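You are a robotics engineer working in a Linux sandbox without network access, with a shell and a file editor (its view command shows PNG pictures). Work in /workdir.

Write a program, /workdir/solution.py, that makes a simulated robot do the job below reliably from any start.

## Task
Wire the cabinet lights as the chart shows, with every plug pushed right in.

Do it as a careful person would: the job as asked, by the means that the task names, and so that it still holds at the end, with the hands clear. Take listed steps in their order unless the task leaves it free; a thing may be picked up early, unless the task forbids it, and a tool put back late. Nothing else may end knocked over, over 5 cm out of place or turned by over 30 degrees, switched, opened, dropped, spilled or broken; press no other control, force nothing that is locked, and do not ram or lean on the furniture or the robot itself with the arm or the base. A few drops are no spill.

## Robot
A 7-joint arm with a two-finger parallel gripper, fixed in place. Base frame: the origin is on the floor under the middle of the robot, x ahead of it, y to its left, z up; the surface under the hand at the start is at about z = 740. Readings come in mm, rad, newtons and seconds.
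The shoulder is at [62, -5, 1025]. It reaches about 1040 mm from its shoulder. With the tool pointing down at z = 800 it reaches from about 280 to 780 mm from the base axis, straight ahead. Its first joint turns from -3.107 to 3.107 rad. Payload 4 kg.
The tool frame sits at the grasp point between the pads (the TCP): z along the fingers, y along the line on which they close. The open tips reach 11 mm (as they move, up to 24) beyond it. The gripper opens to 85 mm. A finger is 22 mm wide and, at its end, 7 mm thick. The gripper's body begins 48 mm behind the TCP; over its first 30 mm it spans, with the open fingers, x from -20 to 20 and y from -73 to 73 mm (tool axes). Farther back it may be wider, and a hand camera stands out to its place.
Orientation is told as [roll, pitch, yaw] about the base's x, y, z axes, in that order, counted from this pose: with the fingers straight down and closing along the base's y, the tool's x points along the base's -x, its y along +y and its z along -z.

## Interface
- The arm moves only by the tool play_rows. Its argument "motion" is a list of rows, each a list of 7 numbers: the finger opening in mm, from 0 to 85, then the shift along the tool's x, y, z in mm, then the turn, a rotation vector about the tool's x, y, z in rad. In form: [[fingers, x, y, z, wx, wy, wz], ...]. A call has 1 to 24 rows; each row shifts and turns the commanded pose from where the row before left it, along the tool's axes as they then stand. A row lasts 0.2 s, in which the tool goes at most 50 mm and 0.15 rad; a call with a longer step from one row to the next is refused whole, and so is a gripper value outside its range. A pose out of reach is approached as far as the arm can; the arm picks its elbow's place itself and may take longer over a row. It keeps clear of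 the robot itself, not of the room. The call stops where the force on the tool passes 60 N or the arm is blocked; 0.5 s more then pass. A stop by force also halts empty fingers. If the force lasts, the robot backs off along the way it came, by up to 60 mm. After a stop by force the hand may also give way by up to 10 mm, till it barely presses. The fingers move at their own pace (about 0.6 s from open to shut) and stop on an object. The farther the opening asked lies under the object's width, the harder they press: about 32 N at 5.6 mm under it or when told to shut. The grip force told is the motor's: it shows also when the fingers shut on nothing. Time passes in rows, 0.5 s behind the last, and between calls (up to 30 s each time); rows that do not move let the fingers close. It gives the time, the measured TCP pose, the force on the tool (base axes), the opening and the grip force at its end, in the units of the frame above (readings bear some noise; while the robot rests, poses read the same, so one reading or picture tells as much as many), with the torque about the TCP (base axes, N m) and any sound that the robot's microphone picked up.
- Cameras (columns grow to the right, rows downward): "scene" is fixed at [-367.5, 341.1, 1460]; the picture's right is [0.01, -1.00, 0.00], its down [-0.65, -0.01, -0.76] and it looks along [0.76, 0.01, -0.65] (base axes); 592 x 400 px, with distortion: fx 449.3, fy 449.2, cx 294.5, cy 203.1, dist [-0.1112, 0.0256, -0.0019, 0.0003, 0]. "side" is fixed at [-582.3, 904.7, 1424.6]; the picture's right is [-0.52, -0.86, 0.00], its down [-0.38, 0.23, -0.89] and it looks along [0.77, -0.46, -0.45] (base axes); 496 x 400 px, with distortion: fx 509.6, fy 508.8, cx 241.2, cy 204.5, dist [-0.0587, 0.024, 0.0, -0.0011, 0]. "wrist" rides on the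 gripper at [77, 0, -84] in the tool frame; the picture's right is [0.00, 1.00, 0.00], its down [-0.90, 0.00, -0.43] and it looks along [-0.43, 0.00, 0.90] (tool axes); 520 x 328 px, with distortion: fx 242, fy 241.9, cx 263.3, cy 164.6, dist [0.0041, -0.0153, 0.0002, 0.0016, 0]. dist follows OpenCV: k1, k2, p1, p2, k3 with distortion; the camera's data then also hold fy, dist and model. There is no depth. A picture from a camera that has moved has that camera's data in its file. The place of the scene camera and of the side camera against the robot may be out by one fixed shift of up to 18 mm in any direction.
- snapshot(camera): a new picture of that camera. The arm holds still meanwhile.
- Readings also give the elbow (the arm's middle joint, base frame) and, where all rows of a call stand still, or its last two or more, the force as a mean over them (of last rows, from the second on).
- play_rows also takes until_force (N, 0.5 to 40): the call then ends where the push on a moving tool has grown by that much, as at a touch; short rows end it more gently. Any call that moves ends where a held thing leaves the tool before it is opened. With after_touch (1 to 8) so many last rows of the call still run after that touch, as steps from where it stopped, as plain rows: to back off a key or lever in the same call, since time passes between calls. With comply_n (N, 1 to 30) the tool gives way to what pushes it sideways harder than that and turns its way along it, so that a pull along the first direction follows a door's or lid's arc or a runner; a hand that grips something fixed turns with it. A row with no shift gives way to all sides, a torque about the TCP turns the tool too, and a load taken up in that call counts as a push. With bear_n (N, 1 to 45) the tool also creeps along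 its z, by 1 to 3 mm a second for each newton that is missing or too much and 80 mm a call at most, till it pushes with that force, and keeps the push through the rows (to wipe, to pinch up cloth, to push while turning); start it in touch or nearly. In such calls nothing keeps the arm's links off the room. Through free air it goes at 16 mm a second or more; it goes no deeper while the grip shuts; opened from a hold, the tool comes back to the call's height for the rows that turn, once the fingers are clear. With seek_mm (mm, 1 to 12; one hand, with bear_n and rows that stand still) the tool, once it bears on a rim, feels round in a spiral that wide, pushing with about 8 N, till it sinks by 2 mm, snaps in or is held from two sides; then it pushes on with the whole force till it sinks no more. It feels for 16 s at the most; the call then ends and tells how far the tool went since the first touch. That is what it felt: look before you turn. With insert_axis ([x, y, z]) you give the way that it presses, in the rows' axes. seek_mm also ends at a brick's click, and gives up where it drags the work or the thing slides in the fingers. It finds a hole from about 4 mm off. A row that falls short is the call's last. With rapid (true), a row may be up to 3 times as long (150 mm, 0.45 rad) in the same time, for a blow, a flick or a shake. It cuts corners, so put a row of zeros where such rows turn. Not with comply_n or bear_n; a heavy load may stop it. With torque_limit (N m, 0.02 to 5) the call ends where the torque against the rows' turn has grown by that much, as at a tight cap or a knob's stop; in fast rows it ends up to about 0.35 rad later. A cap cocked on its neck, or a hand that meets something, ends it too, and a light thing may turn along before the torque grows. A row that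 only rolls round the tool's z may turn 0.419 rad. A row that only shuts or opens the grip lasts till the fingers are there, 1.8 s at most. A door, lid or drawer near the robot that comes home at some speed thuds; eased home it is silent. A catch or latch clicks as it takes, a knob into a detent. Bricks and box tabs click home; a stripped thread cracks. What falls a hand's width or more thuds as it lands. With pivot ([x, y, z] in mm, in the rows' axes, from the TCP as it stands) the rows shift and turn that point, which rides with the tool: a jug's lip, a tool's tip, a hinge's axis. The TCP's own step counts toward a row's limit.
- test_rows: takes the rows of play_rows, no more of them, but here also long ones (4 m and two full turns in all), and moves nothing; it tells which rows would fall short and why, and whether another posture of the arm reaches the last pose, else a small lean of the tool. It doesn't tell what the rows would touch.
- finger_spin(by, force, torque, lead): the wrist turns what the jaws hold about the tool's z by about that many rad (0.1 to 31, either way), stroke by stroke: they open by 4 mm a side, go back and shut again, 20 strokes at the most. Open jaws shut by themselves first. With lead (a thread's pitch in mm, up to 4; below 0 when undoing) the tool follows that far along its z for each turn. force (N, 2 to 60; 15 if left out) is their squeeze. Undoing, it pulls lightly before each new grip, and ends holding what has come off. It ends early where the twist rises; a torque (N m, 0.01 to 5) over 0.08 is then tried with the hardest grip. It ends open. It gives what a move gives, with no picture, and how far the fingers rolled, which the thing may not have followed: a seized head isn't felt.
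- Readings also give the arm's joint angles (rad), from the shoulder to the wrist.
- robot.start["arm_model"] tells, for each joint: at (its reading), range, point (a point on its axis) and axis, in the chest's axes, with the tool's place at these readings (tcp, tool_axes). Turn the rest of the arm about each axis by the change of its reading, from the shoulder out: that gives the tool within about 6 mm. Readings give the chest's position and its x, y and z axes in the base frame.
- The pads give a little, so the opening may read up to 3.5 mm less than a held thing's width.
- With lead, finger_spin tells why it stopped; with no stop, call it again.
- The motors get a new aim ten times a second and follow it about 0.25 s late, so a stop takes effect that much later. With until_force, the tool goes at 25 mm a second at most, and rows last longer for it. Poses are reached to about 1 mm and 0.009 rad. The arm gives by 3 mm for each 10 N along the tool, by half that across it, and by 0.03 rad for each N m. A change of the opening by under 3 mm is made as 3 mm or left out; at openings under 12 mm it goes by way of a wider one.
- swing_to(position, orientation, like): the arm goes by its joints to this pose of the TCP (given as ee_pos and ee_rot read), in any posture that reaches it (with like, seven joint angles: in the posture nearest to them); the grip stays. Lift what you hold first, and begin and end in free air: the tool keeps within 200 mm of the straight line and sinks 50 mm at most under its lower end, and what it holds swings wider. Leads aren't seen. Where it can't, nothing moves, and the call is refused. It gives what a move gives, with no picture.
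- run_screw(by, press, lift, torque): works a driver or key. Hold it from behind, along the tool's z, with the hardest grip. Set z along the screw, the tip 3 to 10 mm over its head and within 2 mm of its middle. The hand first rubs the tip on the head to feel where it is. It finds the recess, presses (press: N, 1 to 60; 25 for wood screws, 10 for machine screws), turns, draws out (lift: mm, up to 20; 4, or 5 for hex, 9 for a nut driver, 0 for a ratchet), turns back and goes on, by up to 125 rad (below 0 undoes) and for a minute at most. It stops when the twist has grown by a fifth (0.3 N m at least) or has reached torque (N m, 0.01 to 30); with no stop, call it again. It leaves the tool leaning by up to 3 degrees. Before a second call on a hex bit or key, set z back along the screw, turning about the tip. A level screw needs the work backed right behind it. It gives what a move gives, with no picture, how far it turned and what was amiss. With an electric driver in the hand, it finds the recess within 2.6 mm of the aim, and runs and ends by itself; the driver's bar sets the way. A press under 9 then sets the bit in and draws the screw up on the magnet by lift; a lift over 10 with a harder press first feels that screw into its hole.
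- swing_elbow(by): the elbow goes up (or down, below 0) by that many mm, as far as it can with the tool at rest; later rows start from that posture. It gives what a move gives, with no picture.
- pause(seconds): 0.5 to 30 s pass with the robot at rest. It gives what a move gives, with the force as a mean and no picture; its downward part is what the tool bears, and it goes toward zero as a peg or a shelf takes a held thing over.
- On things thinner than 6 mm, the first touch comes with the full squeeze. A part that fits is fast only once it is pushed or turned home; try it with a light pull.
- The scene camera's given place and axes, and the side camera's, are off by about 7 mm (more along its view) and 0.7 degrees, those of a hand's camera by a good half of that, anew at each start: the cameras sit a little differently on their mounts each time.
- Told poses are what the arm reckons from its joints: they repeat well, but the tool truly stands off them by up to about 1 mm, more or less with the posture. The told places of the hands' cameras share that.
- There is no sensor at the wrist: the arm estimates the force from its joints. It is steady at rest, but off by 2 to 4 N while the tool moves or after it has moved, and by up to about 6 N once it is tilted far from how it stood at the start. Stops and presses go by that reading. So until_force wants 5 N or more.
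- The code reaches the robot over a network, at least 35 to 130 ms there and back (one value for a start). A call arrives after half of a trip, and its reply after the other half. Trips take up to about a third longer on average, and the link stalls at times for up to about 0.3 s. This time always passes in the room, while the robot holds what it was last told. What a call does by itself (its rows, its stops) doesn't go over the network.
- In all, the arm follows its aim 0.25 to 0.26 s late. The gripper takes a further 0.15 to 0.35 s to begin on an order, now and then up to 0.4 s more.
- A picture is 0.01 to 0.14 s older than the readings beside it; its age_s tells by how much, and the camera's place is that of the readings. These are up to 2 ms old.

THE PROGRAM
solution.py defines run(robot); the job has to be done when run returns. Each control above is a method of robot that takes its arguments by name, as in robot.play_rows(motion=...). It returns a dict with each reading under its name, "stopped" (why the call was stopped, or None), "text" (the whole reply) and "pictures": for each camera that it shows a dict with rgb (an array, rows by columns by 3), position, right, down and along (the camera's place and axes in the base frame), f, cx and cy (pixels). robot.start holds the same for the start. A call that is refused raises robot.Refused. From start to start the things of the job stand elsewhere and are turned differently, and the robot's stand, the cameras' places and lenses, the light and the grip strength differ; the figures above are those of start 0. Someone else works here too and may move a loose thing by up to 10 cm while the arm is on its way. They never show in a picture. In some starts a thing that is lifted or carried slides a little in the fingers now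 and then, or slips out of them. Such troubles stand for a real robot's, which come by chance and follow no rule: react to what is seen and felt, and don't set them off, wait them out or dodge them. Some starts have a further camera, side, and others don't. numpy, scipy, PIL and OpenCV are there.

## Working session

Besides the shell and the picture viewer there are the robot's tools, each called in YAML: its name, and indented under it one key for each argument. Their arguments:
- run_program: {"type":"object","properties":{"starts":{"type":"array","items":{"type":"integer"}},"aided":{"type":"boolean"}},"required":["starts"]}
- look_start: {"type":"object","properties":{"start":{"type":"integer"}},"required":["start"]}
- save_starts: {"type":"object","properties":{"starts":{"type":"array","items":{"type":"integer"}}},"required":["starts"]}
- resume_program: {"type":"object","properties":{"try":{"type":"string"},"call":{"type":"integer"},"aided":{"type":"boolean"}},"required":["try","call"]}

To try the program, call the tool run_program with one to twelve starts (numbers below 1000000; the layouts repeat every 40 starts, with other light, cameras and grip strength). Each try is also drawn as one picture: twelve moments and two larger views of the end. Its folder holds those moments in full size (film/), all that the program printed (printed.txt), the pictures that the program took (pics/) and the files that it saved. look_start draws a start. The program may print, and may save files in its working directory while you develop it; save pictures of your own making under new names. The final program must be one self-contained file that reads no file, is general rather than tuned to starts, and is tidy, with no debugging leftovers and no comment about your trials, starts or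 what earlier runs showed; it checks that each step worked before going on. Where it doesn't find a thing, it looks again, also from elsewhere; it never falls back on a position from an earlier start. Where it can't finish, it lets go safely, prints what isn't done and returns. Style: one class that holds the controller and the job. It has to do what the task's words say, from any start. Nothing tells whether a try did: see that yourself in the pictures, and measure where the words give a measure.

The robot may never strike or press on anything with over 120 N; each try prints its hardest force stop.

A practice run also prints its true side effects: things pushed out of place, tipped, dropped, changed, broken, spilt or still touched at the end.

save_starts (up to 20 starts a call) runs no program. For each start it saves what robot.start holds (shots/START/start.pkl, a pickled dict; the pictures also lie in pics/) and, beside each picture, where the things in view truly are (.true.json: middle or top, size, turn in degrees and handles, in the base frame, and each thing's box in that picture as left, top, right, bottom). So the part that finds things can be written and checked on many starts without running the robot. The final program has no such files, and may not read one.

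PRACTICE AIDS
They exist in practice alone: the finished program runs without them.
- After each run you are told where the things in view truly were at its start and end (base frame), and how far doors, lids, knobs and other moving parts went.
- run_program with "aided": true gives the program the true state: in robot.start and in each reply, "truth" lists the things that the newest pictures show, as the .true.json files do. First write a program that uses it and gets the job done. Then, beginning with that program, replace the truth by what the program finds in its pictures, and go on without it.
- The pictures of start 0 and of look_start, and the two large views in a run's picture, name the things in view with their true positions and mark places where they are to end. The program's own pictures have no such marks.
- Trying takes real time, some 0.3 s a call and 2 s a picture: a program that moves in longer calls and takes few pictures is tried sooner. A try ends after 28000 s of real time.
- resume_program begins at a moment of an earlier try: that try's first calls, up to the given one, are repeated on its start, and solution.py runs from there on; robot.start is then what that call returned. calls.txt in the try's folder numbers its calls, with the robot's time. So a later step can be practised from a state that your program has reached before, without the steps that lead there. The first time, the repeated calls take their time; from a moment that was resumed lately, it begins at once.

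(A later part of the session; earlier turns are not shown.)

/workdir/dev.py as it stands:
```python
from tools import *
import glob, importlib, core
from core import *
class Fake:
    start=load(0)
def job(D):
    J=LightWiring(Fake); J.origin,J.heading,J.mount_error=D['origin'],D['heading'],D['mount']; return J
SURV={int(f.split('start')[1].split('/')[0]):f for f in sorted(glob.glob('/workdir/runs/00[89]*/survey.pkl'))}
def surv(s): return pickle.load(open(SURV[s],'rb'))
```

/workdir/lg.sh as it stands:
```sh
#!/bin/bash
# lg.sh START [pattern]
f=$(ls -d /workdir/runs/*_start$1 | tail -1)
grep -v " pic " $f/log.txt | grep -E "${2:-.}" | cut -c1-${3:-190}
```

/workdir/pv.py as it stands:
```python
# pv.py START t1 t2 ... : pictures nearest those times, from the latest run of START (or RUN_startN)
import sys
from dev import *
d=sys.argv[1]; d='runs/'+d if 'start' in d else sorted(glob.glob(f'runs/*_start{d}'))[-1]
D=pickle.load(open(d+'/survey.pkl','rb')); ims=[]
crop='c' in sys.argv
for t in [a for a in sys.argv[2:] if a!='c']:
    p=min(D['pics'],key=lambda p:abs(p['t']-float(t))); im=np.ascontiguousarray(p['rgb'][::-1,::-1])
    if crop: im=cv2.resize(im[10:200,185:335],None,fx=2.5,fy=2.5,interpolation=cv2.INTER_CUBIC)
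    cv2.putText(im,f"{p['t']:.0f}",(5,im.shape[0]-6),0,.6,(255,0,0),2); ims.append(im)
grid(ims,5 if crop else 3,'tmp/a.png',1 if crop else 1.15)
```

run_program:
  starts: [0,35,14,2,3,4,5,7,8,9,10,11]

```text
start 0: the program ran to its end; ended at 1741 s after 746 calls; force stops 0; side effects: none; picture: runs/019_start0/film.png
truly, at the start (base frame, mm): black light lead middle [165.0, 384.0, 743.0]; black light plug middle [187.0, 499.0, 747.0], turned -22.0 degrees; black light plug middle [228.0, 482.0, 747.0], turned -22.0 degrees; grey light lead middle [638.0, 120.0, 743.0]; grey light plug middle [708.0, 213.0, 747.0], turned -48.0 degrees; grey light plug middle [737.0, 180.0, 747.0], turned -48.0 degrees; white light lead middle [185.0, 526.0, 743.0]; white light plug middle [264.0, 583.0, 747.0], turned -38.0 degrees; white light plug middle [299.0, 557.0, 747.0], turned -38.0 degrees; white light lead middle [638.0, 8.0, 743.0]; white light plug middle [700.0, 106.0, 747.0], turned -43.0 degrees; white light plug middle [732.0, 76.0, 747.0], turned -43.0 degrees; white light lead middle [777.0, -72.0, 743.0]; white light plug middle [827.0, 33.0, 747.0], turned -37.0 degrees; white light plug middle [863.0, 6.0, 747.0], turned -37.0 degrees; wiring chart middle [557.0, 614.0, 873.0], turned -46.0 degrees
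truly, at the end (base frame, mm): black light lead middle [162.0, 336.0, 764.0]; black light plug middle [230.0, 421.0, 789.0], turned -45.0 degrees; black light plug middle [266.0, 385.0, 789.0], turned -45.0 degrees; grey light lead middle [228.0, 269.0, 773.0]; grey light plug middle [322.0, 330.0, 789.0], turned 135.0 degrees; grey light plug middle [292.0, 360.0, 789.0], turned -45.0 degrees; white light lead middle [319.0, 189.0, 775.0]; white light plug middle [347.0, 304.0, 789.0], turned -45.0 degrees; white light plug middle [433.0, 219.0, 789.0], turned -45.0 degrees; white light lead middle [365.0, 145.0, 772.0]; white light plug middle [476.0, 176.0, 789.0], turned 135.0 degrees; white light plug middle [373.0, 279.0, 789.0], turned -45.0 degrees; white light lead middle [304.0, 131.0, 769.0]; white light plug middle [375.0, 77.0, 748.0], turned -34.0 degrees; white light plug middle [398.0, 254.0, 789.0], turned -45.0 degrees; wiring chart middle [557.0, 614.0, 873.0], turned -46.0 degrees
Not done: white lead from splitter 3 to light 3
plugged 9 pics 129

start 35: the program ran to its end; ended at 609 s after 278 calls; force stops 0; side effects: none; picture: runs/019_start35/film.png
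truly, at the start (base frame, mm): black light lead middle [243.0, 656.0, 743.0]; black light plug middle [356.0, 693.0, 747.0], turned -81.0 degrees; black light plug middle [357.0, 649.0, 747.0], turned -78.0 degrees; grey light lead middle [597.0, 114.0, 743.0]; grey light plug middle [661.0, 212.0, 747.0], turned -44.0 degrees; grey light plug middle [692.0, 181.0, 747.0], turned -44.0 degrees; white light lead middle [187.0, 671.0, 744.0]; white light plug middle [244.0, 773.0, 747.0], turned -39.0 degrees; white light plug middle [276.0, 745.0, 747.0], turned -42.0 degrees; white light lead middle [839.0, 158.0, 743.0]; white light plug middle [907.0, 253.0, 747.0], turned -46.0 degrees; white light plug middle [937.0, 221.0, 747.0], turned -46.0 degrees; white light lead middle [899.0, 86.0, 743.0]; white light plug middle [963.0, 184.0, 747.0], turned -44.0 degrees; white light plug middle [995.0, 153.0, 747.0], turned -44.0 degrees
truly, at the end (base frame, mm): black light lead middle [276.0, 432.0, 773.0]; black light plug middle [373.0, 491.0, 789.0], turned 135.0 degrees; black light plug middle [336.0, 527.0, 789.0], turned -45.0 degrees; grey light lead middle [331.0, 378.0, 773.0]; grey light plug middle [428.0, 436.0, 789.0], turned 135.0 degrees; grey light plug middle [398.0, 466.0, 789.0], turned -45.0 degrees; white light lead middle [430.0, 288.0, 772.0]; white light plug middle [539.0, 325.0, 789.0], turned 151.0 degrees; white light plug middle [453.0, 411.0, 789.0], turned -45.0 degrees; white light lead middle [463.0, 254.0, 769.0]; white light plug middle [581.0, 282.0, 789.0], turned 134.0 degrees; white light plug middle [479.0, 385.0, 789.0], turned -45.0 degrees; white light lead middle [499.0, 220.0, 770.0]; white light plug middle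 [625.0, 239.0, 790.0], turned 135.0 degrees; white light plug middle [504.0, 360.0, 789.0], turned -45.0 degrees; wiring chart middle [618.0, 675.0, 873.0], turned -53.0 degrees
white lead: the fingers didn't shut on the lead as expected
plugged 10 pics 56

start 14: the program ran to its end; ended at 1605 s after 675 calls; force stops 0; side effects: none; picture: runs/019_start14/film.png
truly, at the start (base frame, mm): black light lead middle [134.0, 526.0, 743.0]; black light plug middle [152.0, 641.0, 747.0], turned -19.0 degrees; black light plug middle [193.0, 626.0, 747.0], turned -20.0 degrees; grey light lead middle [584.0, 274.0, 751.0]; grey light plug middle [555.0, 335.0, 747.0], turned -51.0 degrees; grey light plug middle [583.0, 301.0, 747.0], turned -51.0 degrees; white light lead middle [124.0, 669.0, 743.0]; white light plug middle [149.0, 782.0, 747.0], turned -22.0 degrees; white light plug middle [190.0, 765.0, 747.0], turned -23.0 degrees; white light lead middle [586.0, 184.0, 743.0]; white light plug middle [688.0, 240.0, 747.0], turned -72.0 degrees; white light plug middle [702.0, 198.0, 747.0], turned -72.0 degrees; white light lead middle [672.0, 18.0, 743.0]; white light plug middle [730.0, 118.0, 747.0], turned -41.0 degrees; white light plug middle [763.0, 89.0, 747.0], turned -41.0 degrees
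truly, at the end (base frame, mm): black light lead middle [94.0, 403.0, 763.0]; black light plug middle [160.0, 492.0, 789.0], turned -45.0 degrees; black light plug middle [196.0, 456.0, 789.0], turned -45.0 degrees; grey light lead middle [242.0, 261.0, 770.0]; grey light plug middle [363.0, 188.0, 758.0], turned 65.0 degrees; grey light plug middle [221.0, 430.0, 789.0], turned -45.0 degrees; white light lead middle [305.0, 205.0, 765.0]; white light plug middle [327.0, 324.0, 789.0], turned -45.0 degrees; white light plug middle [448.0, 203.0, 789.0], turned -45.0 degrees; white light lead middle [282.0, 227.0, 767.0]; white light plug middle [302.0, 350.0, 789.0], turned -45.0 degrees; white light plug middle [405.0, 247.0, 789.0], turned -45.0 degrees; white light lead middle [241.0, 259.0, 761.0]; white light plug middle [276.0, 375.0, 789.0], turned -45.0 degrees; white light plug middle [362.0, 290.0, 789.0], turned -45.0 degrees; wiring chart middle [483.0, 645.0, 873.0], turned -57.0 degrees
grey lead: the plug lies badly in the fingers
grey lead: the lead doesn't lie as it was seen
grey lead: the lead doesn't lie as it was seen
grey lead: the lead doesn't lie as it was seen
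Not done: grey lead from sensor OUT to splitter IN
plugged 9 pics 112

start 2: the program ran to its end; ended at 467 s after 214 calls; force stops 0; side effects: none; picture: runs/019_start2/film.png
truly, at the start (base frame, mm): black light lead middle [226.0, 607.0, 743.0]; black light plug middle [325.0, 672.0, 747.0], turned -75.0 degrees; black light plug middle [336.0, 629.0, 747.0], turned -75.0 degrees; grey light lead middle [573.0, 11.0, 744.0]; grey light plug middle [564.0, 129.0, 747.0], turned -6.0 degrees; grey light plug middle [608.0, 120.0, 747.0], turned -7.0 degrees; white light lead middle [106.0, 508.0, 743.0]; white light plug middle [111.0, 624.0, 747.0], turned -14.0 degrees; white light plug middle [154.0, 614.0, 747.0], turned -14.0 degrees; white light lead middle [632.0, -31.0, 744.0]; white light plug middle [680.0, 73.0, 747.0], turned -32.0 degrees; white light plug middle [716.0, 51.0, 747.0], turned -35.0 degrees; white light lead middle [731.0, 145.0, 743.0]; white light plug middle [815.0, 224.0, 747.0], turned -58.0 degrees; white light plug middle [839.0, 187.0, 747.0], turned -58.0 degrees
truly, at the end (base frame, mm): black light lead middle [203.0, 365.0, 773.0]; black light plug middle [302.0, 420.0, 789.0], turned 135.0 degrees; black light plug middle [266.0, 457.0, 789.0], turned -45.0 degrees; grey light lead middle [261.0, 308.0, 761.0]; grey light plug middle [327.0, 395.0, 789.0], turned -45.0 degrees; grey light plug middle [357.0, 365.0, 789.0], turned -45.0 degrees; white light lead middle [423.0, 152.0, 773.0]; white light plug middle [554.0, 168.0, 789.0], turned 135.0 degrees; white light plug middle [433.0, 289.0, 789.0], turned -44.0 degrees; white light lead middle [391.0, 185.0, 774.0]; white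 light plug middle [408.0, 314.0, 789.0], turned 135.0 degrees; white light plug middle [511.0, 211.0, 789.0], turned -45.0 degrees; white light lead middle [346.0, 225.0, 762.0]; white light plug middle [382.0, 340.0, 789.0], turned -45.0 degrees; white light plug middle [468.0, 254.0, 789.0], turned -45.0 degrees; wiring chart middle [649.0, 495.0, 873.0], turned -40.0 degrees
plugged 10 pics 40

start 3: the program ran to its end; ended at 492 s after 218 calls; force stops 0; side effects: none; picture: runs/019_start3/film.png
truly, at the start (base frame, mm): black light lead middle [190.0, 349.0, 742.0]; black light plug middle [256.0, 446.0, 747.0], turned -45.0 degrees; black light plug middle [287.0, 414.0, 747.0], turned -45.0 degrees; grey light lead middle [608.0, 115.0, 743.0]; grey light plug middle [688.0, 200.0, 747.0], turned -54.0 degrees; grey light plug middle [714.0, 164.0, 747.0], turned -54.0 degrees; white light lead middle [218.0, 601.0, 743.0]; white light plug middle [243.0, 715.0, 747.0], turned -23.0 degrees; white light plug middle [283.0, 697.0, 747.0], turned -23.0 degrees; white light lead middle [740.0, 130.0, 743.0]; white light plug middle [846.0, 182.0, 747.0], turned -82.0 degrees; white light plug middle [852.0, 139.0, 747.0], turned -82.0 degrees; white light lead middle [694.0, -149.0, 743.0]; white light plug middle [700.0, -33.0, 747.0], turned -14.0 degrees; white light plug middle [743.0, -43.0, 747.0], turned -14.0 degrees
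truly, at the end (base frame, mm): black light lead middle [205.0, 361.0, 773.0]; black light plug middle [302.0, 420.0, 789.0], turned 135.0 degrees; black light plug middle [266.0, 456.0, 789.0], turned -45.0 degrees; grey light lead middle [263.0, 304.0, 773.0]; grey light plug middle [357.0, 365.0, 789.0], turned 135.0 degrees; grey light plug middle [327.0, 395.0, 789.0], turned -45.0 degrees; white light lead middle [396.0, 187.0, 770.0]; white light plug middle [511.0, 211.0, 789.0], turned 65.0 degrees; white light plug middle [408.0, 314.0, 789.0], turned -45.0 degrees; white light lead middle [353.0, 220.0, 769.0]; white light plug middle [468.0, 254.0, 790.0], turned 135.0 degrees; white light plug middle [382.0, 340.0, 789.0], turned -45.0 degrees; white light lead middle [415.0, 160.0, 766.0]; white light plug middle [433.0, 289.0, 789.0], turned -45.0 degrees; white light plug middle [554.0, 168.0, 789.0], turned -45.0 degrees; wiring chart middle [655.0, 564.0, 873.0], turned -37.0 degrees
plugged 10 pics 42

start 4: the program ran to its end; ended at 466 s after 216 calls; force stops 0; side effects: none; picture: runs/019_start4/film.png
truly, at the start (base frame, mm): black light lead middle [194.0, 641.0, 743.0]; black light plug middle [299.0, 691.0, 747.0], turned -76.0 degrees; black light plug middle [310.0, 649.0, 747.0], turned -76.0 degrees; grey light lead middle [502.0, 117.0, 743.0]; grey light plug middle [596.0, 186.0, 747.0], turned -64.0 degrees; grey light plug middle [615.0, 146.0, 747.0], turned -64.0 degrees; white light lead middle [39.0, 558.0, 743.0]; white light plug middle [101.0, 657.0, 747.0], turned -43.0 degrees; white light plug middle [133.0, 627.0, 747.0], turned -43.0 degrees; white light lead middle [666.0, 116.0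, 743.0]; white light plug middle [662.0, 233.0, 747.0], turned -9.0 degrees; white light plug middle [705.0, 226.0, 747.0], turned -9.0 degrees; white light lead middle [593.0, -47.0, 743.0]; white light plug middle [696.0, 7.0, 747.0], turned -73.0 degrees; white light plug middle [709.0, -35.0, 747.0], turned -73.0 degrees; wiring chart middle [639.0, 507.0, 873.0], turned -46.0 degrees
truly, at the end (base frame, mm): black light lead middle [163.0, 408.0, 764.0]; black light plug middle [230.0, 492.0, 789.0], turned -45.0 degrees; black light plug middle [266.0, 456.0, 789.0], turned -45.0 degrees; grey light lead middle [228.0, 339.0, 773.0]; grey light plug middle [322.0, 401.0, 789.0], turned 135.0 degrees; grey light plug middle [292.0, 430.0, 789.0], turned -45.0 degrees; white light lead middle [391.0, 190.0, 770.0]; white light plug middle [519.0, 203.0, 789.0], turned 142.0 degrees; white light plug middle [398.0, 324.0, 789.0], turned -45.0 degrees; white light lead middle [318.0, 253.0, 768.0]; white light plug middle [433.0, 290.0, 789.0], turned 135.0 degrees; white light plug middle [347.0, 375.0, 789.0], turned -45.0 degrees; white light lead middle [347.0, 224.0, 765.0]; white light plug middle [373.0, 350.0, 789.0], turned -45.0 degrees; white light plug middle [476.0, 246.0, 789.0], turned -45.0 degrees; wiring chart middle [639.0, 507.0, 873.0], turned -46.0 degrees
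plugged 10 pics 41

start 5: the program ran to its end; ended at 489 s after 218 calls; force stops 0; side effects: none; picture: runs/019_start5/film.png
truly, at the start (base frame, mm): black light lead middle [258.0, 700.0, 743.0]; black light plug middle [344.0, 756.0, 747.0], turned -47.0 degrees; black light plug middle [374.0, 724.0, 747.0], turned -47.0 degrees; grey light lead middle [428.0, 201.0, 743.0]; grey light plug middle [539.0, 238.0, 747.0], turned -82.0 degrees; grey light plug middle [544.0, 194.0, 747.0], turned -82.0 degrees; white light lead middle [17.0, 689.0, 743.0]; white light plug middle [50.0, 801.0, 747.0], turned -27.0 degrees; white light plug middle [89.0, 780.0, 747.0], turned -27.0 degrees; white light lead middle [728.0, 176.0, 743.0]; white light plug middle [727.0, 292.0, 747.0], turned -10.0 degrees; white light plug middle [770.0, 284.0, 747.0], turned -10.0 degrees; white light lead middle [698.0, 19.0, 743.0]; white light plug middle [715.0, 134.0, 747.0], turned -20.0 degrees; white light plug middle [757.0, 119.0, 747.0], turned -20.0 degrees
truly, at the end (base frame, mm): black light lead middle [146.0, 503.0, 762.0]; black light plug middle [231.0, 562.0, 789.0], turned 135.0 degrees; black light plug middle [195.0, 598.0, 789.0], turned -45.0 degrees; grey light lead middle [188.0, 451.0, 764.0]; grey light plug middle [257.0, 536.0, 789.0], turned -45.0 degrees; grey light plug middle [286.0, 507.0, 789.0], turned -45.0 degrees; white light lead middle [350.0, 298.0, 766.0]; white light plug middle [484.0, 309.0, 789.0], turned 135.0 degrees; white light plug middle [363.0, 430.0, 789.0], turned -45.0 degrees; white light lead middle [275.0, 366.0, 763.0]; white light plug middle [312.0, 481.0, 789.0], turned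 -45.0 degrees; white light plug middle [397.0, 396.0, 789.0], turned -45.0 degrees; white light lead middle [311.0, 331.0, 765.0]; white light plug middle [337.0, 456.0, 789.0], turned -45.0 degrees; white light plug middle [440.0, 352.0, 789.0], turned -45.0 degrees; wiring chart middle [659.0, 609.0, 873.0], turned -62.0 degrees
plugged 10 pics 42

start 7: the program ran to its end; ended at 958 s after 398 calls; force stops 0; side effects: none; picture: runs/019_start7/film.png
truly, at the start (base frame, mm): black light lead middle [390.0, 280.0, 743.0]; black light plug middle [506.0, 283.0, 747.0], turned -99.0 degrees; black light plug middle [499.0, 239.0, 747.0], turned -99.0 degrees; grey light lead middle [417.0, -284.0, 743.0]; grey light plug middle [533.0, -298.0, 747.0], turned -108.0 degrees; grey light plug middle [519.0, -340.0, 747.0], turned -108.0 degrees; white light lead middle [463.0, 300.0, 743.0]; white light plug middle [580.0, 304.0, 747.0], turned -98.0 degrees; white light plug middle [571.0, 261.0, 747.0], turned -98.0 degrees; white light lead middle [510.0, -361.0, 743.0]; white light plug middle [629.0, -368.0, 747.0], turned -123.0 degrees; white light plug middle [606.0, -405.0, 747.0], turned -123.0 degrees; white light lead middle [371.0, -564.0, 743.0]; white light plug middle [477.0, -517.0, 747.0], turned -77.0 degrees; white light plug middle [487.0, -560.0, 747.0], turned -77.0 degrees; wiring chart middle [776.0, 49.0, 873.0], turned -86.0 degrees
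truly, at the end (base frame, mm): black light lead middle [302.0, 166.0, 767.0]; black light plug middle [411.0, 185.0, 789.0], turned -90.0 degrees; black light plug middle [411.0, 134.0, 789.0], turned -74.0 degrees; grey light lead middle [302.0, 85.0, 762.0]; grey light plug middle [411.0, 98.0, 789.0], turned -90.0 degrees; grey light plug middle [411.0, 56.0, 789.0], turned -90.0 degrees; white light lead middle [306.0, -89.0, 759.0]; white light plug middle [411.0, -16.0, 789.0], turned -90.0 degrees; white light plug middle [411.0, -162.0, 789.0], turned -90.0 degrees; white light lead middle [311.0, -65.0, 762.0]; white light plug middle [411.0, 20.0, 789.0], turned -90.0 degrees; white light plug middle [411.0, -101.0, 789.0], turned -90.0 degrees; white light lead middle [313.0, -115.0, 772.0]; white light plug middle [411.0, -52.0, 789.0], turned -90.0 degrees; white light plug middle [411.0, -223.0, 789.0], turned -90.0 degrees; wiring chart middle [776.0, 49.0, 873.0], turned -86.0 degrees
plugged 10 pics 60

start 8: the program ran to its end; ended at 492 s after 220 calls; force stops 0; side effects: none; picture: runs/019_start8/film.png
truly, at the start (base frame, mm): black light lead middle [126.0, 523.0, 743.0]; black light plug middle [199.0, 610.0, 747.0], turned -48.0 degrees; black light plug middle [225.0, 585.0, 747.0], turned -49.0 degrees; grey light lead middle [643.0, 254.0, 744.0]; grey light plug middle [690.0, 364.0, 747.0], turned -49.0 degrees; grey light plug middle [719.0, 331.0, 747.0], turned -49.0 degrees; white light lead middle [114.0, 566.0, 743.0]; white light plug middle [124.0, 673.0, 747.0], turned -27.0 degrees; white light plug middle [173.0, 675.0, 747.0], turned -18.0 degrees; white light lead middle [710.0,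 236.0, 743.0]; white light plug middle [799.0, 312.0, 747.0], turned -61.0 degrees; white light plug middle [820.0, 273.0, 747.0], turned -61.0 degrees; white light lead middle [728.0, 96.0, 743.0]; white light plug middle [794.0, 192.0, 747.0], turned -46.0 degrees; white light plug middle [825.0, 160.0, 747.0], turned -46.0 degrees
truly, at the end (base frame, mm): black light lead middle [200.0, 439.0, 764.0]; black light plug middle [266.0, 527.0, 789.0], turned -45.0 degrees; black light plug middle [302.0, 491.0, 789.0], turned -46.0 degrees; grey light lead middle [275.0, 369.0, 762.0]; grey light plug middle [327.0, 466.0, 789.0], turned -45.0 degrees; grey light plug middle [357.0, 436.0, 789.0], turned -45.0 degrees; white light lead middle [346.0, 295.0, 763.0]; white light plug middle [382.0, 411.0, 789.0], turned -45.0 degrees; white light plug middle [468.0, 325.0, 789.0], turned -45.0 degrees; white light lead middle [381.0, 262.0, 763.0]; white light plug middle [408.0, 385.0, 789.0], turned -45.0 degrees; white light plug middle [511.0, 282.0, 789.0], turned -45.0 degrees; white light lead middle [418.0, 228.0, 765.0]; white light plug middle [433.0, 360.0, 789.0], turned -45.0 degrees; white light plug middle [554.0, 239.0, 789.0], turned -45.0 degrees; wiring chart middle [592.0, 611.0, 873.0], turned -40.0 degrees
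plugged 10 pics 43

start 9: the program ran to its end; ended at 483 s after 218 calls; force stops 0; side effects: none; picture: runs/019_start9/film.png
truly, at the start (base frame, mm): black light lead middle [149.0, 571.0, 743.0]; black light plug middle [230.0, 657.0, 747.0], turned -58.0 degrees; black light plug middle [253.0, 620.0, 747.0], turned -58.0 degrees; grey light lead middle [622.0, 223.0, 744.0]; grey light plug middle [708.0, 304.0, 747.0], turned -63.0 degrees; grey light plug middle [728.0, 265.0, 747.0], turned -63.0 degrees; white light lead middle [-8.0, 584.0, 743.0]; white light plug middle [99.0, 630.0, 747.0], turned -78.0 degrees; white light plug middle [108.0, 587.0, 747.0], turned -78.0 degrees; white light lead middle [679.0, 201.0, 743.0]; white light plug middle [789.0, 237.0, 747.0], turned -83.0 degrees; white light plug middle [795.0, 193.0, 747.0], turned -83.0 degrees; white light lead middle [659.0, 29.0, 743.0]; white light plug middle [715.0, 131.0, 747.0], turned -39.0 degrees; white light plug middle [749.0, 103.0, 747.0], turned -39.0 degrees
truly, at the end (base frame, mm): black light lead middle [168.0, 399.0, 763.0]; black light plug middle [230.0, 492.0, 789.0], turned -45.0 degrees; black light plug middle [266.0, 456.0, 789.0], turned -45.0 degrees; grey light lead middle [226.0, 341.0, 773.0]; grey light plug middle [322.0, 401.0, 789.0], turned 135.0 degrees; grey light plug middle [292.0, 430.0, 789.0], turned -45.0 degrees; white light lead middle [388.0, 191.0, 771.0]; white light plug middle [519.0, 203.0, 789.0], turned 57.0 degrees; white light plug middle [398.0, 324.0, 789.0], turned -45.0 degrees; white light lead middle [307.0, 264.0, 769.0]; white light plug middle [347.0, 375.0, 789.0], turned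 -45.0 degrees; white light plug middle [433.0, 290.0, 789.0], turned -20.0 degrees; white light lead middle [346.0, 225.0, 764.0]; white light plug middle [373.0, 350.0, 789.0], turned -45.0 degrees; white light plug middle [476.0, 246.0, 789.0], turned -45.0 degrees; wiring chart middle [677.0, 593.0, 873.0], turned -58.0 degrees
plugged 10 pics 42

start 10: the program ran to its end; ended at 652 s after 281 calls; force stops 0; side effects: none; picture: runs/019_start10/film.png
truly, at the start (base frame, mm): black light lead middle [385.0, 577.0, 743.0]; black light plug middle [482.0, 641.0, 747.0], turned -67.0 degrees; black light plug middle [499.0, 601.0, 747.0], turned -67.0 degrees; grey light lead middle [666.0, 152.0, 743.0]; grey light plug middle [762.0, 217.0, 747.0], turned -67.0 degrees; grey light plug middle [779.0, 177.0, 747.0], turned -67.0 degrees; white light lead middle [93.0, 617.0, 743.0]; white light plug middle [201.0, 661.0, 747.0], turned -78.0 degrees; white light plug middle [209.0, 618.0, 747.0], turned -78.0 degrees; white light lead middle [810.0, 109.0, 743.0]; white light plug middle [907.0, 173.0, 747.0], turned -68.0 degrees; white light plug middle [924.0, 132.0, 747.0], turned -68.0 degrees; white light lead middle [814.0, -48.0, 743.0]; white light plug middle [851.0, 62.0, 747.0], turned -29.0 degrees; white light plug middle [889.0, 41.0, 747.0], turned -29.0 degrees; wiring chart middle [772.0, 488.0, 873.0], turned -27.0 degrees
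truly, at the end (base frame, mm): black light lead middle [279.0, 365.0, 765.0]; black light plug middle [373.0, 420.0, 789.0], turned 149.0 degrees; black light plug middle [336.0, 457.0, 789.0], turned -45.0 degrees; grey light lead middle [337.0, 305.0, 767.0]; grey light plug middle [428.0, 365.0, 789.0], turned 170.0 degrees; grey light plug middle [398.0, 395.0, 789.0], turned -45.0 degrees; white light lead middle [438.0, 209.0, 771.0]; white light plug middle [539.0, 254.0, 789.0], turned 135.0 degrees; white light plug middle [453.0, 340.0, 789.0], turned -45.0 degrees; white light lead middle [463.0, 182.0, 768.0]; white light plug middle [581.0, 211.0, 789.0], turned 135.0 degrees; white light plug middle [479.0, 314.0, 789.0], turned -45.0 degrees; white light lead middle [494.0, 156.0, 767.0]; white light plug middle [625.0, 168.0, 789.0], turned 16.0 degrees; white light plug middle [504.0, 289.0, 789.0], turned 135.0 degrees; wiring chart middle [772.0, 488.0, 873.0], turned -27.0 degrees
plugged 10 pics 52

start 11: the program ran to its end; ended at 464 s after 214 calls; force stops 0; side effects: none; picture: runs/019_start11/film.png
truly, at the start (base frame, mm): black light lead middle [438.0, 199.0, 743.0]; black light plug middle [554.0, 192.0, 747.0], turned -104.0 degrees; black light plug middle [543.0, 149.0, 747.0], turned -104.0 degrees; grey light lead middle [391.0, -420.0, 743.0]; grey light plug middle [491.0, -381.0, 747.0], turned -64.0 degrees; grey light plug middle [510.0, -421.0, 747.0], turned -64.0 degrees; white light lead middle [467.0, 306.0, 743.0]; white light plug middle [583.0, 296.0, 747.0], turned -106.0 degrees; white light plug middle [571.0, 254.0, 747.0], turned -106.0 degrees; white light lead middle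 [319.0, -468.0, 743.0]; white light plug middle [435.0, -469.0, 747.0], turned -101.0 degrees; white light plug middle [427.0, -512.0, 747.0], turned -101.0 degrees; white light lead middle [291.0, -657.0, 743.0]; white light plug middle [390.0, -597.0, 747.0], turned -69.0 degrees; white light plug middle [406.0, -638.0, 747.0], turned -69.0 degrees
truly, at the end (base frame, mm): black light lead middle [301.0, 72.0, 769.0]; black light plug middle [411.0, 85.0, 789.0], turned -90.0 degrees; black light plug middle [411.0, 34.0, 789.0], turned -65.0 degrees; grey light lead middle [302.0, -34.0, 768.0]; grey light plug middle [411.0, -44.0, 789.0], turned 90.0 degrees; grey light plug middle [411.0, -2.0, 789.0], turned -90.0 degrees; white light lead middle [310.0, -149.0, 770.0]; white light plug middle [411.0, -201.0, 789.0], turned 134.0 degrees; white light plug middle [411.0, -80.0, 789.0], turned -90.0 degrees; white light lead middle [305.0, -180.0, 765.0]; white light plug middle [411.0, -116.0, 789.0], turned -90.0 degrees; white light plug middle [411.0, -262.0, 789.0], turned -90.0 degrees; white light lead middle [306.0, -234.0, 765.0]; white light plug middle [411.0, -152.0, 789.0], turned -90.0 degrees; white light plug middle [411.0, -323.0, 789.0], turned -90.0 degrees; wiring chart middle [718.0, -230.0, 873.0], turned -98.0 degrees
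plugged 10 pics 40
```

```bash
cd /workdir; ./lg.sh 0 "survey|grasp|spot|put_down|MISH|note|push" 200 | awk '$1>400 && $1<900'
```

```text
405 put_down [237. -90. 856.] True None None 13.9 [ 0.  0. -0.]
415 survey [ 457. -101.  955.] [('w', 477.0, -84.0, -56, 0.97)]
417 survey [478. -54. 935.] [('w', 477.0, -84.0, -57, 0.99)]
421 survey [474. -86. 841.] [('w', 477.0, -84.0, -57, 0.98)]
421 grasp white [477. -84. 747.] [6.07 0.   0.  ] 30 37.6 0.1
447 spot [537. -85. 747.]
464 note snap stopped in row 23: the force on the tool changed by as much as was asked; the commanded pose now lies on the row's line, as far along as the tool got [237. -16. 809.] [-3.  0.  1.]
464 push splitter 3 0 snap [ 0.1  2.4 -0.6] [-2. -2.  1.] 13.9 [ 0.2  0.8 -0.8  1.8 -2.5 -0.9 -0.5]
470 survey [538. -84. 895.] [('w', 396.0, -90.0, -13, 0.84)]
472 survey [607. -82. 896.] [('w', 396.0, -91.0, -10, 0.75)]
474 survey [467. -82. 896.] [('w', 396.0, -90.0, -16, 0.94)]
486 note pop None [237. -68. 810.] [0. 1. 0.]
504 spot [537. -85. 747.]
524 note snap stopped in row 23: the force on the tool changed by as much as was asked; the commanded pose now lies on the row's line, as far along as the tool got [237. -16. 809.] [-4. -1.  1.]
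524 push splitter 3 0 snap [0.1 1.9 0.1] [-2. -3.  1.] 13.9 [ 0.1  0.8 -0.8  1.8 -2.4 -0.9 -0.5]
529 survey [538. -83. 896.] []
531 survey [607. -82. 896.] []
534 survey [467. -82. 896.] [('w', 317.0, -136.0, -92, 0.9)]
545 note pop None [237. -68. 809.] [ 0.  1. -0.]
563 spot [477. -85. 747.]
583 note snap stopped in row 22: the force on the tool changed by as much as was asked; the commanded pose now lies on the row's line, as far along as the tool got [237. -16. 809.] [-3.  0.  1.]
583 push splitter 3 0 snap [0.1 1.2 0.2] [-2. -2.  1.] 13.9 [ 0.1  0.8 -0.8  1.8 -2.4 -0.9 -0.5]
588 survey [478. -83. 895.] [('w', 337.0, -165.0, -91, 0.85)]
590 survey [547. -82. 896.] []
593 survey [407. -82. 895.] [('w', 339.0, -165.0, -91, 0.91)]
603 note pop None [238. -68. 809.] [ 1.  1. -2.]
620 spot [477. -85. 747.]
640 note snap stopped in row 20: the force on the tool changed by as much as was asked; the commanded pose now lies on the row's line, as far along as the tool got [237. -18. 809.] [-3.  0.  1.]
640 push splitter 3 0 snap [0.1 1.3 0.1] [-2. -2.  1.] 13.9 [ 0.1  0.8 -0.8  1.9 -2.4 -0.9 -0.6]
645 survey [477. -83. 896.] [('w', 340.0, -161.0, -90, 0.87)]
647 survey [548. -83. 896.] []
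650 survey [407. -82. 895.] [('w', 341.0, -161.0, -90, 0.9)]
660 note pop None [238. -69. 809.] [0. 2. 1.]
678 spot [477. -85. 747.]
696 note snap stopped in row 21: the force on the tool changed by as much as was asked; the commanded pose now lies on the row's line, as far along as the tool got [237. -17. 810.] [-3.  1.  1.]
696 push splitter 3 0 snap [ 0.2  1.5 -0.4] [-3. -2.  1.] 13.9 [ 0.1  0.8 -0.9  1.8 -2.4 -0.9 -0.6]
701 survey [478. -83. 895.] [('w', 340.0, -160.0, -90, 0.86)]
704 survey [545. -82. 896.] []
707 survey [407. -83. 896.] [('w', 342.0, -159.0, -91, 0.89)]
718 note pop None [236. -69. 810.] [-0.  1. -1.]
736 spot [477. -85. 747.]
755 note snap stopped in row 21: the force on the tool changed by as much as was asked; the commanded pose now lies on the row's line, as far along as the tool got [237. -17. 810.] [-3. -0.  0.]
755 push splitter 3 0 snap [-0.   0.9  0.4] [-2. -3.  0.] 13.9 [ 0.1  0.8 -0.9  1.8 -2.4 -0.9 -0.6]
761 survey [477. -83. 896.] [('w', 343.0, -165.0, -94, 0.89)]
763 survey [548. -82. 896.] []
766 survey [406. -83. 896.] [('w', 343.0, -166.0, -94, 0.91)]
777 note pop None [238. -70. 809.] [-0.  3. -1.]
795 spot [477. -85. 747.]
814 note snap stopped in row 22: the force on the tool changed by as much as was asked; the commanded pose now lies on the row's line, as far along as the tool got [237. -17. 809.] [-3. -1.  0.]
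814 push splitter 3 0 snap [ 0.3  2.  -0.6] [-2. -3.  0.] 13.9 [ 0.1  0.8 -0.9  1.8 -2.4 -1.  -0.6]
831 note pop None [237. -68. 809.] [-1.  2. -1.]
848 spot [477. -85. 747.]
867 note snap stopped in row 20: the force on the tool changed by as much as was asked; the commanded pose now lies on the row's line, as far along as the tool got [237. -17. 809.] [-3. -0.  1.]
867 push splitter 3 0 snap [ 0.2  1.5 -0.1] [-2. -2.  1.] 13.9 [ 0.1  0.8 -0.8  1.8 -2.4 -0.9 -0.6]
873 survey [476. -81. 896.] [('w', 327.0, -151.0, -89, 0.9)]
875 survey [547. -83. 895.] []
877 survey [406. -82. 896.] [('w', 329.0, -150.0, -89, 0.94)]
888 note pop None [238. -68. 810.] [ 1.  0. -2.]
```

```bash
cd /workdir && ./lg.sh 14 "survey|grasp|spot|put_down|MISH|note|push|hold" 200 | awk '$1>120 && $1<520'
```

```text
124 survey [388. 153. 842.] [('g', 435.0, 151.0, -6, 0.93), ('w', 592.0, 162.0, -30, 0.9), ('w', 553.0, 181.0, -29, 0.87), ('g', 391.0, 154.0, -7, 0.75)]
124 grasp grey [391. 154. 747.] [0.66 0.   0.  ] 30 10.8 0.9
152 spot [327. -85. 747.]
165 hold [-3.2 -0.8 20.7] 0.0 -> -1.5 23.0 0.58 -8.9 14.1
165 MISHAP the plug lies badly in the fingers
165 put_down [ 87. -99. 822.] True None None 14.1 [-0.  0.  1.]
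175 survey [200. -86. 956.] [('g', 278.0, -74.0, 157, 0.96)]
182 survey [280. -71. 841.] [('g', 276.0, -79.0, 158, 0.87)]
182 grasp grey [276. -79. 747.] [3.54 0.   0.  ] 30 35.7 0.33
208 spot [347. -85. 747.]
218 hold [-3.7  0.4 20. ] 0.0 -> 0.0 20.5 0.0 -7.0 14.1
224 note snap stopped in row 19: the force on the tool changed by as much as was asked; the commanded pose now lies on the row's line, as far along as the tool got [ 87. -11. 809.] [-3. -5. -0.]
224 push sensor OUT 0 snap [ 0.1  2.5 -1.3] [ 2. -6. -0.] 14.1 [ 0.8  0.8 -0.7  1.7 -2.5 -0.9 -1. ]
229 survey [348. -83. 896.] [('g', 262.0, -93.0, -137, 0.63)]
241 note pop None [ 86. -68. 809.] [ 1.  1. -0.]
259 spot [327. -85. 747.]
271 hold [-3.4 -0.1 19.8] 0.0 -> -4.0 20.0 0.0 -6.3 14.1
277 note snap stopped in row 19: the force on the tool changed by as much as was asked; the commanded pose now lies on the row's line, as far along as the tool got [ 87. -17. 809.] [-2. -3.  1.]
277 push sensor OUT 0 snap [-0.   1.4 -0.6] [ 0. -4.  1.] 14.1 [ 0.8  0.8 -0.7  1.7 -2.5 -0.9 -1. ]
282 survey [328. -83. 896.] [('g', 233.0, -81.0, -119, 0.64)]
293 note pop None [ 88. -69. 809.] [ 1.  1. -1.]
311 spot [367. -85. 747.]
323 hold [-4.   0.2 19.5] 0.0 -> -5.25 20.0 0.0 -6.4 14.1
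330 note snap stopped in row 20: the force on the tool changed by as much as was asked; the commanded pose now lies on the row's line, as far along as the tool got [ 87. -17. 809.] [-1. -4. -0.]
330 push sensor OUT 0 snap [-0.1  1.9 -1.1] [ 2. -3. -0.] 14.1 [ 0.8  0.8 -0.7  1.7 -2.5 -0.9 -1. ]
335 survey [367. -82. 896.] [('g', 265.0, -79.0, -134, 0.74)]
346 note pop None [ 86. -68. 809.] [1. 2. 0.]
364 spot [347. -85. 747.]
376 hold [-3.2 -0.  20.2] 0.0 -> -4.0 20.0 0.0 -6.4 14.1
382 note snap stopped in row 19: the force on the tool changed by as much as was asked; the commanded pose now lies on the row's line, as far along as the tool got [ 87. -17. 809.] [-2. -4.  1.]
382 push sensor OUT 0 snap [-0.   1.3 -0.3] [ 1. -4.  1.] 14.1 [ 0.7  0.8 -0.7  1.7 -2.5 -0.9 -1. ]
387 survey [347. -82. 896.] []
390 survey [416. -82. 896.] []
394 survey [277. -82. 895.] [('g', 251.0, -83.0, -132, 0.62)]
404 note pop None [ 87. -69. 809.] [ 1.  1. -2.]
422 spot [387. -85. 747.]
437 hold [-4.2  0.1 19.7] 0.0 -> -5.75 20.5 0.0 -6.4 14.1
444 note snap stopped in row 19: the force on the tool changed by as much as was asked; the commanded pose now lies on the row's line, as far along as the tool got [ 87. -17. 809.] [-1. -4.  1.]
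444 push sensor OUT 0 snap [ 0.1  2.5 -1.3] [ 2. -4.  1.] 14.1 [ 0.7  0.8 -0.8  1.7 -2.5 -0.9 -1. ]
449 survey [388. -82. 895.] [('g', 303.0, -74.0, -148, 0.74)]
460 note pop None [ 87. -68. 809.] [-0.  0. -1.]
478 spot [387. -85. 747.]
491 hold [-3.9 -0.2 19.9] 0.0 -> -4.75 20.5 0.0 -6.4 14.1
497 note snap stopped in row 19: the force on the tool changed by as much as was asked; the commanded pose now lies on the row's line, as far along as the tool got [ 87. -17. 809.] [-3. -4.  1.]
497 push sensor OUT 0 snap [-0.   1.5 -0.8] [ 0. -5.  1.] 14.1 [ 0.8  0.8 -0.8  1.7 -2.5 -0.9 -1. ]
502 survey [387. -82. 896.] [('g', 292.0, -76.0, -143, 0.74)]
515 note pop None [ 87. -69. 809.] [ 1.  2. -1.]
```

```bash
cd /workdir && python pv.py 0 474 534 593 && cp tmp/a.png tmp/a0.png && python pv.py 14 124 175 229 282 394 449 && python -c "
from tools import *
a=np.array(Image.open('tmp/a0.png'));b=np.array(Image.open('tmp/a.png'));Image.fromarray(np.vstack([a,b])).save('tmp/a.png')"; ./lg.sh 7 "spot|put_down|MISH|pop|push|survey" 130 | grep -v "note snap" | awk '$1>100' | head -70
```

```text
101 note pop None [  0. -68. 809.] [-1.  2. -1.]
119 spot [300. -85. 747.]
139 push driver OUT 0 snap [ 0.5  1.2 -0.9] [ 1. -5.  0.] 14.0 [-0.1  0.7 -0.8  1.9 -2.4 -0.8 -1.1]
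144 survey [301. -83. 896.] [('b', 259.0, -88.0, -78, 0.94)]
157 note pop None [ -0. -70. 809.] [-0. -0.  0.]
174 spot [140. -70. 747.]
192 push driver OUT 0 snap [ 0.2  1.  -0.8] [-0. -3.  2.] 14.0 [-0.   0.7 -0.8  1.9 -2.5 -0.8 -1.1]
196 survey [141. -67. 896.] [('b', 111.0, -81.0, -32, 1.0)]
207 note pop None [  0. -70. 810.] [-1.  1.  0.]
225 spot [260. -85. 747.]
244 push driver OUT 0 snap [ 0.2  0.3 -1.2] [-0. -4.  1.] 14.0 [-0.   0.7 -0.8  1.9 -2.4 -0.8 -1.1]
248 survey [260. -82. 895.] [('b', 222.0, -89.0, -72, 0.93)]
260 note pop None [  0. -68. 810.] [-0.  1. -0.]
278 spot [300. -85. 747.]
297 push driver OUT 0 snap [ 0.5  0.9 -0.5] [-0. -1.  0.] 14.0 [-0.1  0.7 -0.8  1.9 -2.4 -0.8 -1.1]
303 survey [301. -82. 896.] [('b', 255.0, -86.0, -77, 0.93)]
315 note pop None [ -0. -70. 808.] [-1.  1. -1.]
333 spot [300. -85. 747.]
353 push driver OUT 0 snap [ 0.2  1.9 -1.7] [-1. -2.  0.] 14.0 [-0.1  0.8 -0.8  1.9 -2.4 -0.8 -1.1]
359 survey [300. -83. 895.] [('b', 255.0, -86.0, -76, 0.94)]
372 note pop None [  0. -70. 809.] [-0.  1.  0.]
389 spot [300. -85. 747.]
409 push driver OUT 0 snap [ 0.2  1.7 -1.4] [-1. -1. -0.] 14.0 [-0.1  0.8 -0.8  1.9 -2.4 -0.8 -1.1]
415 survey [300. -82. 896.] [('b', 255.0, -86.0, -75, 0.93)]
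428 note pop None [  0. -70. 809.] [-1.  3.  1.]
446 spot [300. -85. 747.]
465 push driver OUT 0 snap [ 0.4  0.8 -0.9] [-1. -4.  1.] 14.0 [-0.1  0.8 -0.8  1.9 -2.4 -0.8 -1.2]
472 survey [560. 115. 955.] [('w', 550.0, 207.0, -31, 0.98), ('g', 480.0, 110.0, -17, 0.98), ('w', 587.0, 184.0, -32, 0.98), ('w',
476 survey [479. 107. 842.] [('w', 551.0, 208.0, -32, 0.93), ('g', 481.0, 110.0, -17, 0.93), ('g', 525.0, 99.0, -18, 0.73)]
503 spot [387. -85. 747.]
520 push sensor OUT 0 snap [0.4 0.7 0.2] [ 1. -3.  1.] 14.0 [-0.3  0.7 -0.8  2.  -2.5 -0.7 -0.9]
526 survey [388. -82. 896.] [('g', 375.0, -80.0, -60, 0.98), ('b', 254.0, -84.0, -76, 0.92)]
530 survey [372. -81. 841.] [('g', 376.0, -80.0, -62, 0.9)]
549 push splitter IN 0 snap [ 0.3  1.6 -0.9] [-1. -3.  2.] 14.0 [-0.4  0.7 -0.8  2.1 -2.4 -0.8 -0.9]
555 survey [585. 203. 941.] [('w', 549.0, 207.0, -32, 0.98), ('w', 587.0, 184.0, -32, 0.96)]
559 survey [548. 204. 842.] [('w', 587.0, 184.0, -33, 0.94), ('w', 550.0, 208.0, -32, 0.95)]
587 spot [445. -85. 747.]
604 push splitter 1 0 snap [ 0.2  1.6 -0.2] [-1. -1. -0.] 14.0 [-0.5  0.7 -0.8  2.1 -2.4 -0.7 -0.8]
609 survey [447. -82. 895.] [('w', 436.0, -88.0, -75, 0.96), ('b', 253.0, -84.0, -76, 0.92)]
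614 survey [431. -88. 842.] [('w', 437.0, -88.0, -76, 0.96)]
633 push light 1 0 snap [ 0.1  2.4 -0.5] [-4. -3.  0.] 14.0 [-0.8  0.7 -0.8  2.  -2.4 -0.8 -0.4]
639 survey [-120.  184.  934.] [('w', -78.0, 145.0, -10, 0.98), ('w', -122.0, 154.0, -8, 0.97)]
643 survey [-122.  150.  842.] [('w', -120.0, 154.0, -8, 0.98), ('w', -77.0, 145.0, -10, 0.96)]
670 spot [501. -85. 747.]
695 push splitter 2 0 snap [ 0.1  2.1 -0.4] [-1. -2. -0.] 14.0 [-0.4  0.6 -0.5  2.1 -2.7 -0.7 -0.4]
700 survey [502. -82. 895.] [('w', 457.0, -90.0, -56, 0.96)]
704 survey [454. -92. 842.] [('w', 458.0, -91.0, -58, 0.96)]
724 push light 2 0 snap [-0.2  3.7 -0.5] [ -5. -32.   8.] 14.0 [-0.9  0.7 -0.7  1.9 -2.5 -0.8 -0.2]
730 survey [732.  71. 947.] [('w', 700.0, 57.0, 13, 0.95), ('w', 743.0, 68.0, 12, 0.91)]
734 survey [701.  53. 842.] [('w', 700.0, 57.0, 13, 0.96), ('w', 744.0, 68.0, 12, 0.94)]
760 spot [537. -85. 747.]
779 push splitter 3 0 snap [ 0.1  3.5 -2. ] [-1. -1.  0.] 14.0 [-0.5  0.6 -0.6  2.  -2.6 -0.7 -0.4]
784 survey [538. -82. 895.] [('w', 515.0, -81.0, -59, 0.93)]
788 survey [511. -82. 842.] [('w', 516.0, -81.0, -61, 0.94)]
808 push light 3 0 snap [-0.2  2.6 -0.6] [-2. -2.  1.] 14.0 [-1.   0.7 -0.7  1.9 -2.5 -0.8 -0. ]
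827 note pop None [  0. -68. 809.] [-0.  1. -1.]
845 spot [300. -70. 747.]
865 push driver OUT 0 snap [ 0.1  0.4 -0.5] [ 1. -3.  1.] 14.0 [-0.   0.7 -0.7  1.9 -2.5 -0.8 -1.1]
870 survey [301. -67. 895.] [('b', 266.0, -74.0, -87, 0.97)]
882 note pop None [  0. -68. 809.] [-1.  1.  0.]
900 spot [300. -85. 747.]
919 push driver OUT 0 snap [ 0.6  1.4 -1.2] [-2. -2.  0.] 14.0 [-0.1  0.7 -0.8  1.9 -2.4 -0.8 -1.1]
925 survey [300. -83. 895.] [('b', 345.0, -102.0, -75, 0.87), ('w', 205.0, -103.0, 32, 0.66)]
929 survey [ 341. -103.  841.] [('b', 347.0, -102.0, -69, 0.83)]
949 push sensor IN 0 snap [ 0.7  4.3 -2.6] [-1. -3.  0.] 14.0 [-0.1  0.6 -0.7  2.1 -2.3 -0.6 -1.3]
```

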